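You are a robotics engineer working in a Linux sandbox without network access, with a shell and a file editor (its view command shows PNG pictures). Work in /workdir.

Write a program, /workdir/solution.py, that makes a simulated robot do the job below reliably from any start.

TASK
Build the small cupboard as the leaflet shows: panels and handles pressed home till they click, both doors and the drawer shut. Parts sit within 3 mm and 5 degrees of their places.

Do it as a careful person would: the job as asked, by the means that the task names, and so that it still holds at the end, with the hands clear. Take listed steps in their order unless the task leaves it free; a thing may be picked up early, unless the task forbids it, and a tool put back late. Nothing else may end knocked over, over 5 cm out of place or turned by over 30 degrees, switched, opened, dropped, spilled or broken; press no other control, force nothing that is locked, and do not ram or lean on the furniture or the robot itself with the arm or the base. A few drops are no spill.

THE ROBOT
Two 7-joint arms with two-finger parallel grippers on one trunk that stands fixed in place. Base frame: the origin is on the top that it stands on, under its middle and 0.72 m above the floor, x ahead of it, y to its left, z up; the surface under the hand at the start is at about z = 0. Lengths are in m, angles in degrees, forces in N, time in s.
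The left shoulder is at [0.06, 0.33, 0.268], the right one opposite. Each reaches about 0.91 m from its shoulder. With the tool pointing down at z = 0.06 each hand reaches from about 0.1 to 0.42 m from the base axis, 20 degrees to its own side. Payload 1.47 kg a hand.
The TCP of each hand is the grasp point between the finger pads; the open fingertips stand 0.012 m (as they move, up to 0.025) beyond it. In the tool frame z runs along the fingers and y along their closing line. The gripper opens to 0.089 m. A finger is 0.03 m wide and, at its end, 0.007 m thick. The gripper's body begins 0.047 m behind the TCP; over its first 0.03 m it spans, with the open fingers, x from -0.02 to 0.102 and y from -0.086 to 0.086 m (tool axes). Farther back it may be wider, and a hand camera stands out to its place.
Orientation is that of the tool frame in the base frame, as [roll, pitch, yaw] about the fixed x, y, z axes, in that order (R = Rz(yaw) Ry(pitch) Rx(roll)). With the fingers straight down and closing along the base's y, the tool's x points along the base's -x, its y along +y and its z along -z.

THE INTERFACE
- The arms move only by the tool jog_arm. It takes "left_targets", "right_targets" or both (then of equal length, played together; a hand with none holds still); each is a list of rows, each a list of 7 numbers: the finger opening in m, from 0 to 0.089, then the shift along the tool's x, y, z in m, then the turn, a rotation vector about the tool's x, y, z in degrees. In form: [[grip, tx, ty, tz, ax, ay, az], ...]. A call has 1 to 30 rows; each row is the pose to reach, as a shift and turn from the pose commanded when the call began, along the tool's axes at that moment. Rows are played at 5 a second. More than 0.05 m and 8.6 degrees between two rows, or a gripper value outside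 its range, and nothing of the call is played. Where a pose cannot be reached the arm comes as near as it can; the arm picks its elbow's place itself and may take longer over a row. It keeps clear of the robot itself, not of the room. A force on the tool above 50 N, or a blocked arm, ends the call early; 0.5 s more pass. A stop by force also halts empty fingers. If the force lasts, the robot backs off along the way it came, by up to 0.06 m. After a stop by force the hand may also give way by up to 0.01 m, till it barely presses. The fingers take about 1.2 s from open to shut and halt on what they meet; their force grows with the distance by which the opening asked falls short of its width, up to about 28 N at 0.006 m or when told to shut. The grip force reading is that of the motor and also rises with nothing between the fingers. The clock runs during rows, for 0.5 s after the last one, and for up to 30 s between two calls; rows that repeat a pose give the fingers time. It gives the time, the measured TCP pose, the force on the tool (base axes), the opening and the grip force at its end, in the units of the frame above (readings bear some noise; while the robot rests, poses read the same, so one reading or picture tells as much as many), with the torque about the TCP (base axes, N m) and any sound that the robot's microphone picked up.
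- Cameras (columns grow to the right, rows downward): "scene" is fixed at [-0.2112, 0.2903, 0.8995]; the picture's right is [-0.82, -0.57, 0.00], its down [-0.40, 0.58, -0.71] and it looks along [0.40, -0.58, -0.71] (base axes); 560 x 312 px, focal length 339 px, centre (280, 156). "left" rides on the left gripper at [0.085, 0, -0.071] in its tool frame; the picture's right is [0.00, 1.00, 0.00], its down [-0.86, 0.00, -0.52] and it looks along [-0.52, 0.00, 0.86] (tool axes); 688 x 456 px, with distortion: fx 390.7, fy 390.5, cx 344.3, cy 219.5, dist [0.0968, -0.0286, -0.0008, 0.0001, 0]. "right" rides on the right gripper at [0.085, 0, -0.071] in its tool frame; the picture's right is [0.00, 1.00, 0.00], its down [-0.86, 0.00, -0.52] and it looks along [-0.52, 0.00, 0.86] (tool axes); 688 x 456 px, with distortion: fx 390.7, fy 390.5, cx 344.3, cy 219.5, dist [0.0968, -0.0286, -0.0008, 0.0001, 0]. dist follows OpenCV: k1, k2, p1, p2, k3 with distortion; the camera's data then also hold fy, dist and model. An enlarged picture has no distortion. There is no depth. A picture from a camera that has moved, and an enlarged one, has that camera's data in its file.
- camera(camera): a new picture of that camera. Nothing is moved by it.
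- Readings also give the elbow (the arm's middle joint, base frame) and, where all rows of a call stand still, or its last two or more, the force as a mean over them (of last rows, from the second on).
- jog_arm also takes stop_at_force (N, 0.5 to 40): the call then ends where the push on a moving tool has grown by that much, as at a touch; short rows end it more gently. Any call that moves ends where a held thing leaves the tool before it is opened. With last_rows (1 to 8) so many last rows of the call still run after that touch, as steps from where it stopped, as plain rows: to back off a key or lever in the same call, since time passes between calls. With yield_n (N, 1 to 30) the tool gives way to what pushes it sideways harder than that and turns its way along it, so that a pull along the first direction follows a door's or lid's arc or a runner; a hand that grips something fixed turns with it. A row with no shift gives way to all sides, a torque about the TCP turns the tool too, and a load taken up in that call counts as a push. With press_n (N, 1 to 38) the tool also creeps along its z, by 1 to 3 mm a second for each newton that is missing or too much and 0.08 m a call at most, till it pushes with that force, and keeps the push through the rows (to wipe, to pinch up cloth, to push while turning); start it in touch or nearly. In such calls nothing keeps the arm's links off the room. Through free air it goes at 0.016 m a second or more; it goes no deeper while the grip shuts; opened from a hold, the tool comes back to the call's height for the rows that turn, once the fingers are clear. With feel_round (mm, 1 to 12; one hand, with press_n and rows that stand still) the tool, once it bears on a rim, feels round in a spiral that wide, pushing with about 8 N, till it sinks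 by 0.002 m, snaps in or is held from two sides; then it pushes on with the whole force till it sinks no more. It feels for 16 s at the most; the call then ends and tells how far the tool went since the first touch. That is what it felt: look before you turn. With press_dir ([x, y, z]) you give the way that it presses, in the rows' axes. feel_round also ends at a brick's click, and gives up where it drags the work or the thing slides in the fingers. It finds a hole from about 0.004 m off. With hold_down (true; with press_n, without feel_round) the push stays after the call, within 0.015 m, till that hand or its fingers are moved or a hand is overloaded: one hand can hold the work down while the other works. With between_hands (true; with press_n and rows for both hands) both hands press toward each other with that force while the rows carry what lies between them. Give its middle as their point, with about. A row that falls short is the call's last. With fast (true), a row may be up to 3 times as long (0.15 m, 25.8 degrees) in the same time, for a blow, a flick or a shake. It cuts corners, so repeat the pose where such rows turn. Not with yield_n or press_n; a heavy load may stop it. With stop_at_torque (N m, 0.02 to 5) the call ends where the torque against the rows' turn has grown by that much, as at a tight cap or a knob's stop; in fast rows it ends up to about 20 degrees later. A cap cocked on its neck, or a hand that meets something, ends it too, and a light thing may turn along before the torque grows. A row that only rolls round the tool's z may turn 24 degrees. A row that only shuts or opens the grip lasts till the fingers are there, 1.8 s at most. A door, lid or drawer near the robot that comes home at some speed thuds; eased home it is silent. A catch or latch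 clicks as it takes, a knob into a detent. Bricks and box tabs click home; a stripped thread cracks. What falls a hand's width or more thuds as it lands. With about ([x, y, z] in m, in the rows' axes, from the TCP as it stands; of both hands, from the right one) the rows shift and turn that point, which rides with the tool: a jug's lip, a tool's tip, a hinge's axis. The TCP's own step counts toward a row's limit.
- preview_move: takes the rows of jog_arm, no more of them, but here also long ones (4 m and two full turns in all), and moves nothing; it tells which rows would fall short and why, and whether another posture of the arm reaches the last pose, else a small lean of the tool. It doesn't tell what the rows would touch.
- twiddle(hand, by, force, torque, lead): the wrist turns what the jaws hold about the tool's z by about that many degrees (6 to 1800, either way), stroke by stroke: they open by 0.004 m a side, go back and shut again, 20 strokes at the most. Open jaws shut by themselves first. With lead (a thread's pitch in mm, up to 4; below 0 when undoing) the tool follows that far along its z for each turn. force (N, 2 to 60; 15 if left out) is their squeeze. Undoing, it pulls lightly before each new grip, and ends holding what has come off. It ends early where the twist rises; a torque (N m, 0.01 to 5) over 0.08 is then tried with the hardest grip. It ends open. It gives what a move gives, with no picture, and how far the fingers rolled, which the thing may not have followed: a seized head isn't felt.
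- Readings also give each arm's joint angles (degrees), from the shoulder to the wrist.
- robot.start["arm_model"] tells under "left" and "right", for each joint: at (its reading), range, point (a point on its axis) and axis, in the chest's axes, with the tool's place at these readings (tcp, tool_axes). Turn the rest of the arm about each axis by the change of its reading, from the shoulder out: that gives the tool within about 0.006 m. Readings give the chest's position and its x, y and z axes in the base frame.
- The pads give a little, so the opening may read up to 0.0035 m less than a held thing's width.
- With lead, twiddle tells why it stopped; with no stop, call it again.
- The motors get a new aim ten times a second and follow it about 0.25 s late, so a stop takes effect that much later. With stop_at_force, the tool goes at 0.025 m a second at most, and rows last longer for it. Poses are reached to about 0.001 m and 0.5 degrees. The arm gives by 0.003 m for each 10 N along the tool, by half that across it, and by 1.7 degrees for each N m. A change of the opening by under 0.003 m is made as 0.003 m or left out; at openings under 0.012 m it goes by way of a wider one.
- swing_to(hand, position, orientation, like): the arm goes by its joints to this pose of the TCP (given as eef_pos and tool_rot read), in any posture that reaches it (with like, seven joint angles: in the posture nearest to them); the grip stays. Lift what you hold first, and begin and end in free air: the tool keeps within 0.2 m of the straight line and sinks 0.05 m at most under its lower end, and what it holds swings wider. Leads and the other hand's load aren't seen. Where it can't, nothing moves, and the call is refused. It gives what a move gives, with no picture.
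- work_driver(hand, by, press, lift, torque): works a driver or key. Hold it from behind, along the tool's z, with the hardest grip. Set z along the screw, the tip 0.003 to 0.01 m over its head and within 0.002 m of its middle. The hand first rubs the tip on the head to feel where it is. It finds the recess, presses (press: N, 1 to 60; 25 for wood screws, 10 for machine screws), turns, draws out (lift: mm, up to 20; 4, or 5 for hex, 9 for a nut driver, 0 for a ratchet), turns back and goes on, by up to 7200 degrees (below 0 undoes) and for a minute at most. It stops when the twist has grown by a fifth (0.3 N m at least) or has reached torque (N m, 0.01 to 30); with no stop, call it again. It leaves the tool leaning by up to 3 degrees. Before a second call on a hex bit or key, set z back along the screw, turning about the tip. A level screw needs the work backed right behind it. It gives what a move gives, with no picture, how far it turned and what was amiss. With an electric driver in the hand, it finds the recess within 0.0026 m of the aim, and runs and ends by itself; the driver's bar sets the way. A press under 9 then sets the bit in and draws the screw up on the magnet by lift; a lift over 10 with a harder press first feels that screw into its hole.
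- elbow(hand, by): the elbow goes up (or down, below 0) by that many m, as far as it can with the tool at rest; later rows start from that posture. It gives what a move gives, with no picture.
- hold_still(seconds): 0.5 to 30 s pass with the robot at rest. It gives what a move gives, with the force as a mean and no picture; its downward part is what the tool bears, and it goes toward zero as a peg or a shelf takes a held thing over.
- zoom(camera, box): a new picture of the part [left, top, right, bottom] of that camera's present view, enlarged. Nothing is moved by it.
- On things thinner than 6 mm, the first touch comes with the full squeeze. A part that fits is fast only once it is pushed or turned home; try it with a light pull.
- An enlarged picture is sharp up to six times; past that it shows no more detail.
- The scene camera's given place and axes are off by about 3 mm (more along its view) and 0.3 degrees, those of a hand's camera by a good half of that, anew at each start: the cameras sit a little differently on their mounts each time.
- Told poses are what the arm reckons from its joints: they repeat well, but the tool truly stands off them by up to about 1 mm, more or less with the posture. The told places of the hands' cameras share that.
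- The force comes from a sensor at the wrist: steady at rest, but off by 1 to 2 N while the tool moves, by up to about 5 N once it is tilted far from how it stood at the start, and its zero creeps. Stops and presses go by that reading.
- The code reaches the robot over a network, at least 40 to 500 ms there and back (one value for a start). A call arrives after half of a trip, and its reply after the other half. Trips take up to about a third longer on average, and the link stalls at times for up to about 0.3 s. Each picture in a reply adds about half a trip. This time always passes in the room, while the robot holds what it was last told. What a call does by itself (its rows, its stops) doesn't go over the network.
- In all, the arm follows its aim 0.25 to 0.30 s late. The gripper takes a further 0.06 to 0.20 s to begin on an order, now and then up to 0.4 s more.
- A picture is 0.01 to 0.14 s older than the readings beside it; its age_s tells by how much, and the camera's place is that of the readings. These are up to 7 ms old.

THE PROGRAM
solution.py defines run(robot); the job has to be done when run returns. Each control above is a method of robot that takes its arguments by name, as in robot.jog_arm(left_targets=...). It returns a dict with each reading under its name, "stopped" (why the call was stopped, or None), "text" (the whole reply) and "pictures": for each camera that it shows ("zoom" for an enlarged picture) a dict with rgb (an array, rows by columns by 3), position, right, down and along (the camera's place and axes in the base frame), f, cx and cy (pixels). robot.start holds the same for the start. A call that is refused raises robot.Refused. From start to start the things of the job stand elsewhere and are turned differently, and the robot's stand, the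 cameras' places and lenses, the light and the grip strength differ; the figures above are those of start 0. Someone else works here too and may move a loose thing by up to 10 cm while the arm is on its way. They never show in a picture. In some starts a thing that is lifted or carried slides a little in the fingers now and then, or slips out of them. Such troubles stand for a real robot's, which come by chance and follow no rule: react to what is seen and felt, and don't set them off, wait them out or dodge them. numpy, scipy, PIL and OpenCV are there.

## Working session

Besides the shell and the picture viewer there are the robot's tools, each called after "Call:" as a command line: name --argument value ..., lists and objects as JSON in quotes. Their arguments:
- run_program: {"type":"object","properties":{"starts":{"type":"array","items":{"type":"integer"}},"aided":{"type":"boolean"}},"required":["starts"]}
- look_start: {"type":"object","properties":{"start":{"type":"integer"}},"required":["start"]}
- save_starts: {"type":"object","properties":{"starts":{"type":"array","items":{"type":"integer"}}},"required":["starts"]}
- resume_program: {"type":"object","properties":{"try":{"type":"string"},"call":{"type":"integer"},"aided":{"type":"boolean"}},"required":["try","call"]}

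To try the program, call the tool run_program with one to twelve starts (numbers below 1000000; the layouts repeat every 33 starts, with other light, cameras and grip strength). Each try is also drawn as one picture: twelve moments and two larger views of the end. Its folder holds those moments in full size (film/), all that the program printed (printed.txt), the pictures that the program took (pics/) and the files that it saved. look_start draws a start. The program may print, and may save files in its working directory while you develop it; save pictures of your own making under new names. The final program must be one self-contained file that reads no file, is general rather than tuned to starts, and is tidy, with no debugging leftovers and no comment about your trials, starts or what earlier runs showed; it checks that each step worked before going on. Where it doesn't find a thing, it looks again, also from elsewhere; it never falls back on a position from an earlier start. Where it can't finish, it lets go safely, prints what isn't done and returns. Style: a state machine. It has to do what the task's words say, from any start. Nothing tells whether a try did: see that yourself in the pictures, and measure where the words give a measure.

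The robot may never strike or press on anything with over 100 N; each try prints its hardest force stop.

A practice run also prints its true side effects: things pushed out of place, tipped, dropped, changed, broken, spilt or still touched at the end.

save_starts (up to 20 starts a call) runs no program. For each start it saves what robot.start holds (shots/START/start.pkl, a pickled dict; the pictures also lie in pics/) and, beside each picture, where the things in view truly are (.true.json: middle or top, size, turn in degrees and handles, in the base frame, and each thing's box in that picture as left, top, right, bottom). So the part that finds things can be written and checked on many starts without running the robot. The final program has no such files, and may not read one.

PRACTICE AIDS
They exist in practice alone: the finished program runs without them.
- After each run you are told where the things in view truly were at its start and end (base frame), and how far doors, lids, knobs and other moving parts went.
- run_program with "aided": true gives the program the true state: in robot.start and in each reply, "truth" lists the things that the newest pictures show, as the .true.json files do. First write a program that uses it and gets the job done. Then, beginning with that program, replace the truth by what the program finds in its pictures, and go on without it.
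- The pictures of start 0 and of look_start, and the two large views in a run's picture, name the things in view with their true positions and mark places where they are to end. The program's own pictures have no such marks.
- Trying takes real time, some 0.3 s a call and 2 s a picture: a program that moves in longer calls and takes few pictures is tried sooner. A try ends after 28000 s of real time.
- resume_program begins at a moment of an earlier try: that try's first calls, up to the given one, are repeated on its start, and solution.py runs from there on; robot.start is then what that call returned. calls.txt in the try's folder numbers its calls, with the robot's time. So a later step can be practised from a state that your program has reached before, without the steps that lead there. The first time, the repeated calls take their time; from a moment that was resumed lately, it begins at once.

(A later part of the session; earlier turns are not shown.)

```bash
cd /workdir && wc -l src/* dev/* && ls runs | tail -30
```

```text
     101 src/01_head.py
     152 src/02_shapes.py
     221 src/03_arm.py
     138 src/04_parts.py
     284 src/05_vision.py
     153 src/06_world.py
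     239 src/07_sight.py
     142 src/08_plan.py
     340 src/09_build.py
      43 dev/dv.py
     128 dev/hooks.py
      32 dev/kin.py
      12 dev/kin0.py
      68 dev/lay0.png
      81 dev/lay1.png
      30 dev/lay2.png
      30 dev/layouts.py
      23 dev/lg.py
    4774 dev/m.png
      24 dev/meas1.py
      16 dev/meas2.py
       6 dev/mk.sh
      13 dev/mont.py
   10897 dev/r_plinth.png
   10853 dev/r_shelf.png
      27 dev/rect.py
   10689 dev/sc0.png
   11330 dev/sc1.png
    9915 dev/sc2.png
       6 dev/showlog.py
       5 dev/st.py
      13 dev/stats.py
       2 dev/sub.py
      11 dev/sv.py
      13 dev/t1.py
      24 dev/t10.py
      29 dev/t11.py
      25 dev/t12.py
      53 dev/t13.py
       6 dev/t14.py
      13 dev/t15.py
      15 dev/t16.py
       7 dev/t17.py
      35 dev/t2.py
       5 dev/t3.py
      10 dev/t4.py
      14 dev/t5.py
      11 dev/t6.py
       6 dev/t7.py
      32 dev/t8.py
      17 dev/t9.py
      31 dev/x1.py
      16 dev/x10.py
      40 dev/x2.py
      25 dev/x3.py
      31 dev/x4.py
      35 dev/x5.py
      33 dev/x6.py
      62 dev/x7.py
      30 dev/x8.py
      19 dev/x8b.py
      15 dev/x9.py
      47 dev/xlib.py
      36 dev/xparts.py
   61533 total
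004_start4
005_start7
006_start7
007_start7
008_start7
009_start40
010_start40
011_start7
012_start7
013_start7
014_start35
014_start37
015_start33
015_start34
015_start36
015_start38
015_start39
015_start42
015_start44
015_start46
015_start49
015_start51
015_start53
015_start61
016_start40
017_start40
018_start40
019_start40
020_start40
021_start40
```

```bash
cd /workdir && cat src/01_head.py src/02_shapes.py src/03_arm.py
```

```text
"""Builds the small cupboard in the order of its leaflet, with two arms and their hand cameras."""
from contextlib import suppress
from dataclasses import dataclass, field, replace
from functools import cache
from itertools import product

import cv2
import numpy as np
from scipy.optimize import least_squares
from scipy.spatial import ConvexHull
from scipy.spatial.transform import Rotation

MM = 1e-3
UP = np.array([0.0, 0.0, 1.0])


class Trouble(Exception):
    """A step did not work out."""


# ---------------------------------------------------------------- frames (4 x 4 matrices)

def frame(position=(0, 0, 0), rotation=None):
    T = np.eye(4)
    T[:3, 3] = position
    if rotation is not None:
        T[:3, :3] = rotation
    return T


def shift(x=0.0, y=0.0, z=0.0):
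    return frame((x, y, z))


def mm(x=0.0, y=0.0, z=0.0):
    return shift(x * MM, y * MM, z * MM)


def turn(axis, degrees):
    """A turn about one axis; an array of angles gives an array of frames."""
    angle = np.radians(degrees)
    i, j = {"x": (1, 2), "y": (2, 0), "z": (0, 1)}[axis]
    T = np.zeros(np.shape(angle) + (4, 4)) + np.eye(4)
    T[..., i, i] = T[..., j, j] = np.cos(angle)
    T[..., j, i] = np.sin(angle)
    T[..., i, j] = -T[..., j, i]
    return T


def flat(x, y, yaw, z=0.0):
    return shift(x, y, z) @ turn("z", yaw)


def twist(v):
    """The frame of a shift and a rotation vector."""
    return frame(v[:3], cv2.Rodrigues(np.array(v[3:6], float))[0])


def inverse(T):
    return frame(-T[:3, :3].T @ T[:3, 3], T[:3, :3].T)


def apply(T, points):
    return np.asarray(points, float) @ T[:3, :3].T + T[:3, 3]


def rotation_vector(T):
    return Rotation.from_matrix(T[:3, :3]).as_rotvec()


def yaw_of(T):
    return np.degrees(np.arctan2(T[1, 0], T[0, 0]))


def tilt_of(T):
    return np.degrees(np.arccos(np.clip(T[2, 2], -1, 1)))


def gap(A, B):
    """Distance (m) and angle (degrees) between two frames."""
    cosine = (np.trace(A[:3, :3].T @ B[:3, :3]) - 1) / 2
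    return np.linalg.norm(A[:3, 3] - B[:3, 3]), np.degrees(np.arccos(np.clip(cosine, -1, 1)))


def line(A, B, step=0.03):
    """Evenly spaced frames that lead from A to B, without A."""
    distance, angle = gap(A, B)
    count = int(max(1, np.ceil(distance / step), np.ceil(angle / 6)))
    spin = rotation_vector(inverse(A) @ B)
    return [frame(A[:3, 3] + share * (B[:3, 3] - A[:3, 3]), A[:3, :3] @ cv2.Rodrigues(share * spin)[0])
            for share in np.arange(1, count + 1) / count]


def wrap(degrees):
    return (degrees + 180) % 360 - 180


def unit(v):
    return v / np.maximum(np.linalg.norm(v, axis=-1, keepdims=True), 1e-12)


# ---------------------------------------------------------------- shapes (given in mm)

@dataclass
class Piece:
    """A box or flat rectangular hole between two corners, or a round rod between two ends."""
    form: str
    colour: str
    ends: np.ndarray
    radius: float

    def moved(self, T):
        """The piece in another frame, whose axes have to be parallel to its own."""
        ends = apply(T, self.ends)
        return replace(self, ends=ends if self.form == "rod" else np.sort(ends, 0))

    def corners(self):
        """Points whose hull is about the piece."""
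        if self.form != "rod":
            return corners_of(self.ends)
        _, u, v = np.linalg.svd([self.ends[1] - self.ends[0]])[2]
        ring = np.arange(12)[:, None] * np.pi / 6
        return (self.ends[:, None] + self.radius * (np.cos(ring) * u + np.sin(ring) * v)).reshape(-1, 3)

    def skin(self, pitch):
        """Points all over the faces, well inside their edges."""
        a, b = self.ends
        if self.form == "rod":
            count = int(np.linalg.norm(b - a) / pitch) + 3
            return np.linspace(a, b, count)[1:-1]
        inset = np.minimum((b - a) / 2, 2 * MM)
        lines = [np.linspace(p, q, int((q - p) / pitch) + 2) for p, q in zip(a + inset, b - inset)]
        if self.form == "hole":
            return np.array(list(product(*lines)))
        return np.array([p for k in range(3) for p in product(*lines[:k], self.ends[:, k], *lines[k + 1:])])

    def solid(self):
        """Middle, three axes, three half sizes and a rounding, as one row."""
        a, b = self.ends
        if self.form == "box":
            return np.r_[(a + b) / 2, np.eye(3).ravel(), (b - a) / 2, 0]
        axes = np.linalg.svd([b - a])[2]
        return np.r_[(a + b) / 2, axes.ravel(), max(np.linalg.norm(b - a) / 2 - self.radius, 0), 0, 0, self.radius]

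    def edges(self, pitch):
        """Points along the edges, each with its tangent and the normals of the faces that meet there."""
        def along(a, b, pitch=pitch):
            return np.linspace(a, b, max(2, round(np.linalg.norm(b - a) / pitch)) + 2)[1:-1]

        if self.form == "rod":
            for p, side in product(along(*self.ends), (-1, 1)):
                yield p, unit(self.ends[1] - self.ends[0]) * side, UP, UP
        elif self.form == "hole":
            ring = corners_of(self.ends)[[6, 2, 0, 4]]
            for a, b in zip(ring, np.roll(ring, -1, 0)):
                for p in along(a, b, 2.5 * MM):
                    yield p, unit(a - b), UP, UP
        else:
            inner, axes = self.ends + [[self.radius], [-self.radius]], np.eye(3)
            for k, i, j in product(range(3), (0, 1), (0, 1)):
                u, v = (k + 1) % 3, (k + 2) % 3
                a, b = inner.copy()
                a[u] = b[u] = inner[i, u]
                a[v] = b[v] = inner[j, v]
                for p in along(a, b):
                    yield p, axes[k], axes[u] * (2 * i - 1), axes[v] * (2 * j - 1)


def box(x, y, z, colour="teal", bevel=0.8):
    """A box by its three ranges; a single number stands for a range around zero."""
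    ranges = [sorted(r) if np.ndim(r) else (-r, r) for r in (x, y, z)]
    return Piece("box", colour, np.array(ranges, float).T * MM, bevel * MM)


def rod(a, b, radius, colour="teal"):
    return Piece("rod", colour, np.array([a, b], float) * MM, radius * MM)


def hole(x, y, z, half_x, half_y, colour="dark"):
    return Piece("hole", colour, np.array([[x - half_x, y - half_y, z], [x + half_x, y + half_y, z]]) * MM, 0.0)


def corners_of(bounds):
    return np.array([[bounds[i, 0], bounds[j, 1], bounds[k, 2]] for i, j, k in product((0, 1), repeat=3)])


def solids_of(*pieces):
    return np.array([p.solid() for p in pieces if p.form != "hole"])


class Shape:
    """A rigid set of pieces, with points on their edges and faces for matching it to pictures."""

    def __init__(self, *pieces, pitch=4.0):
        self.pieces = pieces
        self.solids = solids_of(*pieces)
        self.boxes = np.array([p.ends for p in pieces if p.form == "box"]).reshape(-1, 2, 3)
        rows = [(*edge, p.radius, p.form, p.colour) for p in pieces for edge in p.edges(pitch * MM)]
        (self.point, self.tangent, self.face_a, self.face_b,
         self.radius, self.form, self.colour) = map(np.array, zip(*rows))
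        skins = [p.skin(2 * pitch * MM) for p in pieces]
        self.skin = np.vstack(skins)
        self.skin_colour = np.repeat([p.colour for p in pieces], [len(s) for s in skins])
        self.extent = np.vstack([p.corners() for p in pieces])
        self.bounds = np.array([self.extent.min(0), self.extent.max(0)])
        self.corners = corners_of(self.bounds)
        self.middle = self.bounds.mean(0)


# ---------------------------------------------------------------- distances between solids

def moved(solids, T):
    """The solids carried by a frame, or by each frame of an array."""
    T = np.reshape(T, (-1, 1, 4, 4))
    R = np.swapaxes(T[..., :3, :3], -1, -2)
    result = np.zeros((len(T), 1, 1)) + solids
    result[..., :3] = (solids[:, None, :3] @ R)[..., 0, :] + T[..., :3, 3]
    result[..., 3:12] = (solids[:, 3:12].reshape(-1, 3, 3) @ R).reshape(len(T), -1, 9)
    return result.reshape(-1, 16)


def lowest(solids):
    return np.min(solids[:, 2] - np.sum(np.abs(solids[:, 5:12:3]) * solids[:, 12:15], 1) - solids[:, 15])


def distances(points, solids):
    """How far each point is from each solid."""
    local = np.einsum("sij,psj->psi", solids[:, 3:12].reshape(-1, 3, 3), points[:, None] - solids[:, :3])
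    return np.linalg.norm(np.maximum(np.abs(local) - solids[:, 12:15], 0), axis=2) - solids[:, 15]


def clearance(a, b, enough=0.04):
    """The smallest gap between two sets of solids, below zero where they overlap."""
    reach_a, reach_b = (np.linalg.norm(s[:, 12:15], axis=1) + s[:, 15] for s in (a, b))
    i, j = np.nonzero(np.linalg.norm(a[:, None, :3] - b[:, :3], axis=2) < reach_a[:, None] + reach_b + enough)
    if not len(i):
        return enough
    a, b = a[i], b[j]
    A, B = a[:, 3:12].reshape(-1, 3, 3), b[:, 3:12].reshape(-1, 3, 3)

    def nearest(s, axes, p):
        local = np.einsum("kij,kj->ki", axes, p - s[:, :3])
        return s[:, :3] + np.einsum("kij,ki->kj", axes, np.clip(local, -s[:, 12:15], s[:, 12:15]))

    on_b = nearest(b, B, nearest(a, A, nearest(b, B, a[:, :3])))
    crossed = np.cross(A[:, :, None], B[:, None]).reshape(-1, 9, 3)
    ways = unit(np.concatenate([A, B, crossed, (on_b - nearest(a, A, on_b))[:, None]], 1) + 1e-9)
    gaps = np.abs(ways @ (b - a)[:, :3, None])
    for s, axes in ((a, A), (b, B)):
        gaps -= np.abs(ways @ np.swapaxes(axes, 1, 2)) @ s[:, 12:15, None] + s[:, 15, None, None]
    return min(enough, gaps.max(1).min())


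# ---------------------------------------------------------------- the arms

LINKS = np.array([[0, 0, 0], [0, 0, 0], [0, 0, 293], [52.5, 0, 0], [-77.5, 0, 342.5], [0, 0, 0], [-76, 0, 97]]) * MM
FLANGE = shift(z=149.8 * MM) @ turn("z", 180)
DOWN = turn("y", 180)
CAMERA = shift(0.085, 0, -0.071) @ turn("y", -31.15) @ turn("z", 90)
WIDE = 0.089
LINK_SOLIDS = [
    solids_of(rod((0, 0, -330), (0, 0, 58), 58), rod((0, -105, 0), (0, 105, 0), 60)),
    solids_of(rod((0, 0, 0), (0, 0, 280), 58)),
    solids_of(rod((52.5, -98, 0), (52.5, 98, 0), 58)),
    solids_of(rod((-70, 0, -10), (-77.5, 0, 350), 50)),
    solids_of(rod((0, -80, 0), (0, 80, 0), 45)),
    solids_of(rod((42, 0, -5), (-118, 0, 15), 42), rod((-76, 0, -42), (-76, 0, 112), 42)),
]
PALM = solids_of(box(23, 52, (-85, -45)), box(37, 53, (-180, -85)), box((-57, -33), 20, (-118, -82)),
                 box((78, 114), 14, (-100, -62)), box((37, 80), 6, (-128, -92)))
JOINT_GIVE = np.array([3.0, 1.1, 1.3, 0.95, 1.3, 2.3, 2.0]) * 1e-3
TOOL_GIVE = np.array([0.12, 0.12, 0.25]) * MM


def fingertips(opening):
    """How far the fingertips stand beyond the TCP."""
    return np.interp(opening, [0, 0.02, 0.035, 0.06, WIDE], [24.3, 25.3, 24.6, 20.9, 12.0]) * MM


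def finger_pieces(opening):
    """The two fingers' plates and ribs, and then their links."""
    half, tip = opening / 2 / MM, fingertips(opening) / MM
    parts = ((16, 0, 7, 42, 0), (8.5, 0, 14, 42, 8), (13, 3, 26, 70, 42), (6, 20, min(52, 87 - half), 95, 54))
    return [box(x, (s * (half + inner), s * (half + outer)), (tip - back, tip - front))
            for x, inner, outer, back, front in parts for s in (-1, 1)]


def finger_solids(opening):
    return solids_of(*finger_pieces(opening))


def hand_solids(opening):
    return np.vstack([finger_solids(opening), PALM])


@dataclass
class Lens:
    """What is learnt about a hand camera: its error on its mount and its colour balance."""
    mount: np.ndarray = field(default_factory=lambda: np.zeros(6))
    balance: np.ndarray = None
    calibrated: bool = False


class Arm:
    """One arm: its geometry, its latest readings and its plain moves."""

    def __init__(self, robot, side):
        self.robot, self.side = robot, side
        model = robot.start["arm_model"][side]
        self.limits = np.array(model["range"]).T + [[7], [-7]]
        self.shoulder = np.add(robot.start["chest position"], model["point"][0])
        self.signs = np.where(np.arange(7) % 2, 1, np.sign(model["axis"][0][2]))
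        self.lens = Lens()
        self.load = None
        self.heard = []
        self._read(robot.start)
        self.aim = self.pose
        self.opening = min(self.width, WIDE)

    # ---- geometry

    def frames(self, joints):
        """The frames of the seven links and of the tool."""
        angles = np.moveaxis(np.asarray(joints) * self.signs, -1, 0)
        result = [frame(self.shoulder)]
        for k, (link, angle) in enumerate(zip(LINKS, angles)):
            result.append(result[-1] @ frame(link) @ turn("zy"[k % 2], angle))
        return result[1:] + [result[-1] @ FLANGE]

    def _posture(self, pose, roll, swivel):
        """Joint angles for given angles of the last and the third joint, and how far the forearm
        then is from standing square to the wrist's axis."""
        wrist = pose @ inverse(FLANGE) @ turn("z", -roll) @ frame(-LINKS[6])
        x, y, z = np.moveaxis(wrist[..., :3, 3] - self.shoulder, -1, 0)
        upper, fore = complex(*(LINKS[2] + LINKS[3])[::-2]), complex(*LINKS[4][::-2])
        with np.errstate(invalid="ignore"):
            bend = np.arccos((x * x + y * y + z * z - abs(upper) ** 2 - abs(fore) ** 2) / (2 * abs(upper * fore)))
            elbow = np.where(bend > 0.25, bend, np.nan) + np.angle(upper / fore)
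            span = upper + fore * np.exp(1j * elbow)
            aside, ahead = span.imag * np.sin(np.radians(swivel)), span.imag * np.cos(np.radians(swivel))
            out = np.sqrt(x * x + y * y - aside * aside)
        angles = [np.degrees(np.arctan2(y, x) - np.arctan2(aside, out)),
                  wrap(np.degrees(np.arctan2(out, z) - np.arctan2(ahead, span.real))), swivel, np.degrees(elbow)]
        forearm = turn("z", angles[0]) @ turn("y", angles[1]) @ turn("z", swivel) @ turn("y", angles[3])
        rest = np.swapaxes(forearm[..., :3, :3], -1, -2) @ wrist[..., :3, :3]
        angles += [np.degrees(np.arctan2(-rest[..., 0, 1], rest[..., 1, 1])),
                   np.degrees(np.arctan2(-rest[..., 2, 0], rest[..., 2, 2])), roll]
        return np.stack(np.broadcast_arrays(*angles), -1) * self.signs, rest[..., 2, 1]

    def postures(self, pose, near=None):
        """Joint angles that reach a pose: the most relaxed first, or the nearest to given ones."""
        rolls, swivels = np.arange(-170.0, 171, 5), np.array([0.0, -30, 30, -60, 60])
        miss = self._posture(pose, rolls[:, None], swivels)[1]
        i, j = np.nonzero(miss[:-1] * miss[1:] <= 0)
        share = miss[i, j] / (miss[i, j] - miss[i + 1, j] + 1e-12)
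        joints, miss = self._posture(pose, rolls[i] + 5 * share, swivels[j])
        joints = joints[np.all((joints > self.limits[0]) & (joints < self.limits[1]), 1) & (np.abs(miss) < 0.02)]
        return joints[np.argsort(strain(joints) if near is None else np.abs(joints - near).sum(1))]

    def links(self, joints):
        """The solids of the links beyond the shoulder."""
        frames = self.frames(joints)
        return np.vstack([moved(LINK_SOLIDS[k], frames[k]) for k in range(1, 6)])

    def trunk(self, joints):
        """The solids of the shoulder and the upper arm, which the hand has to keep clear of."""
        frames = self.frames(joints)
        return np.vstack([moved(LINK_SOLIDS[k], frames[k]) for k in range(2)])

    def hand(self):
        """The solids of the hand and its load, in the tool's frame."""
        if self.load is None:
            return hand_solids(self.opening)
        return np.vstack([hand_solids(self.width), moved(self.load.thing.kind.shape.solids, self.load.seat)])

    def holding(self, pose):
        """The tool's pose that brings the load to this one."""
        return pose @ inverse(self.load.seat)

    def height(self, pose):
        """How far the load stands above this pose."""
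        return (self.pose @ self.load.seat - pose)[2, 3]

    def give(self, force):
        """How far the TCP yields to a force on it."""
        frames = self.frames(self.joints)
        axes = np.array([T[:3, 2 - k % 2] for k, T in enumerate(frames[:7])])
        levers = np.cross(axes, frames[7][:3, 3] - np.array([T[:3, 3] for T in frames[:7]]))
        tool = self.pose[:3, :3]
        return levers.T @ (JOINT_GIVE * (levers @ force)) + tool @ (TOOL_GIVE * (tool.T @ force))

    # ---- moves

    def _read(self, reply):
        def get(name):
            return np.array(reply[f"{self.side}_{name}"], float)

        self.pose = frame(get("eef_pos"), Rotation.from_euler("xyz", get("tool_rot"), degrees=True).as_matrix())
        self.joints, self.width = get("joint angles"), float(get("width"))
        self.force = get("mean force" if f"{self.side}_mean force" in reply else "ft_force")
        self.stopped = reply.get("stopped")
        if reply.get("heard"):
            self.heard.append(reply["heard"])

    def _call(self, control, **arguments):
        try:
            self._read(getattr(self.robot, control)(**arguments))
        except self.robot.Refused as refusal:
            raise Trouble(f"the {self.side} arm cannot move as asked ({refusal})") from None
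        if self.stopped:
            self.aim = self.pose
        if self.load is not None and self.width < self.load.grasp.width - 5 * MM:
            thing, self.load = self.load.thing, None
            thing.pose, thing.lost = self.pose.copy(), True
            raise Trouble(f"the {thing.kind.name} slipped out of the fingers")

    def swing(self, pose, joints):
        angles = Rotation.from_matrix(pose[:3, :3]).as_euler("xyz", degrees=True)
        self._call("swing_to", hand=self.side, position=pose[:3, 3].tolist(), orientation=angles.tolist(),
                   like=joints.tolist())
        if self.stopped:
            raise Trouble(f"the {self.side} arm was stopped on its way ({self.stopped})")
        self.aim = pose

    def jog(self, poses, **options):
        """Plays the poses as rows, and tells whether all of them were played."""
        for start in range(0, len(poses), 30):
            part = poses[start:start + 30]
            steps = [inverse(self.aim) @ pose for pose in part]
            rows = [[self.opening, *T[:3, 3].tolist(), *np.degrees(rotation_vector(T)).tolist()] for T in steps]
            self._call("jog_arm", **{f"{self.side}_targets": rows}, **options)
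            if self.stopped:
                return False
            self.aim = part[-1]
        return True

    def slide(self, goal, step=0.03):
        if not self.jog(line(self.aim, goal, step) + [goal]):
            raise Trouble(f"the {self.side} arm was stopped on its way ({self.stopped})")

    def feel(self, goal, force=3.0, step=2 * MM):
        """Moves slowly towards the goal, and tells whether the hand met something on its way."""
        return not self.jog(line(self.aim, goal, step) + [goal], stop_at_force=force)

    def settle(self, goal, step=0.03):
        """Moves to the goal and makes up for most of what the arm falls short of it."""
        self.slide(goal, step)
        if gap(self.pose, goal)[0] > 0.5 * MM:
            self.slide(frame(0.6 * (goal - self.pose)[:3, 3]) @ self.aim)

    def grip(self, opening):
        if abs(opening - self.opening) > 0.5 * MM:
            self.opening = float(opening)
            self.jog([self.aim] * 2)

    def picture(self, points=None, margin=20):
        """An undistorted picture of the part of the camera's view that holds these points."""
        area = np.array([[0.0, 0.0], [688.0, 456.0]])
        if points is not None:
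            local = apply(inverse(self.pose @ CAMERA), points)
            slopes = np.clip(local[:, :2] / np.maximum(local[:, 2:], 0.01), -1.2, 1.2)
            square = np.sum(slopes * slopes, 1, keepdims=True)
            pixels = [344, 220] + 391 * slopes * (1 + 0.097 * square - 0.029 * square * square)
            area = np.clip([pixels.min(0) - margin, pixels.max(0) + margin], area[0] + [[0], [60]],
                           area[1] - [[60], [0]])
        return self.robot.zoom(camera=self.side, box=area.ravel().tolist())["pictures"]["zoom"]


def strain(joints):
    """How far postures are from a relaxed one."""
    return (np.abs(joints[..., 2]) + 0.5 * np.abs(joints[..., 4]) + 0.1 * np.abs(joints[..., 6])
            + np.maximum(0, 55 - joints[..., 3]) + np.maximum(0, joints[..., 3] - 160)) / 100
```

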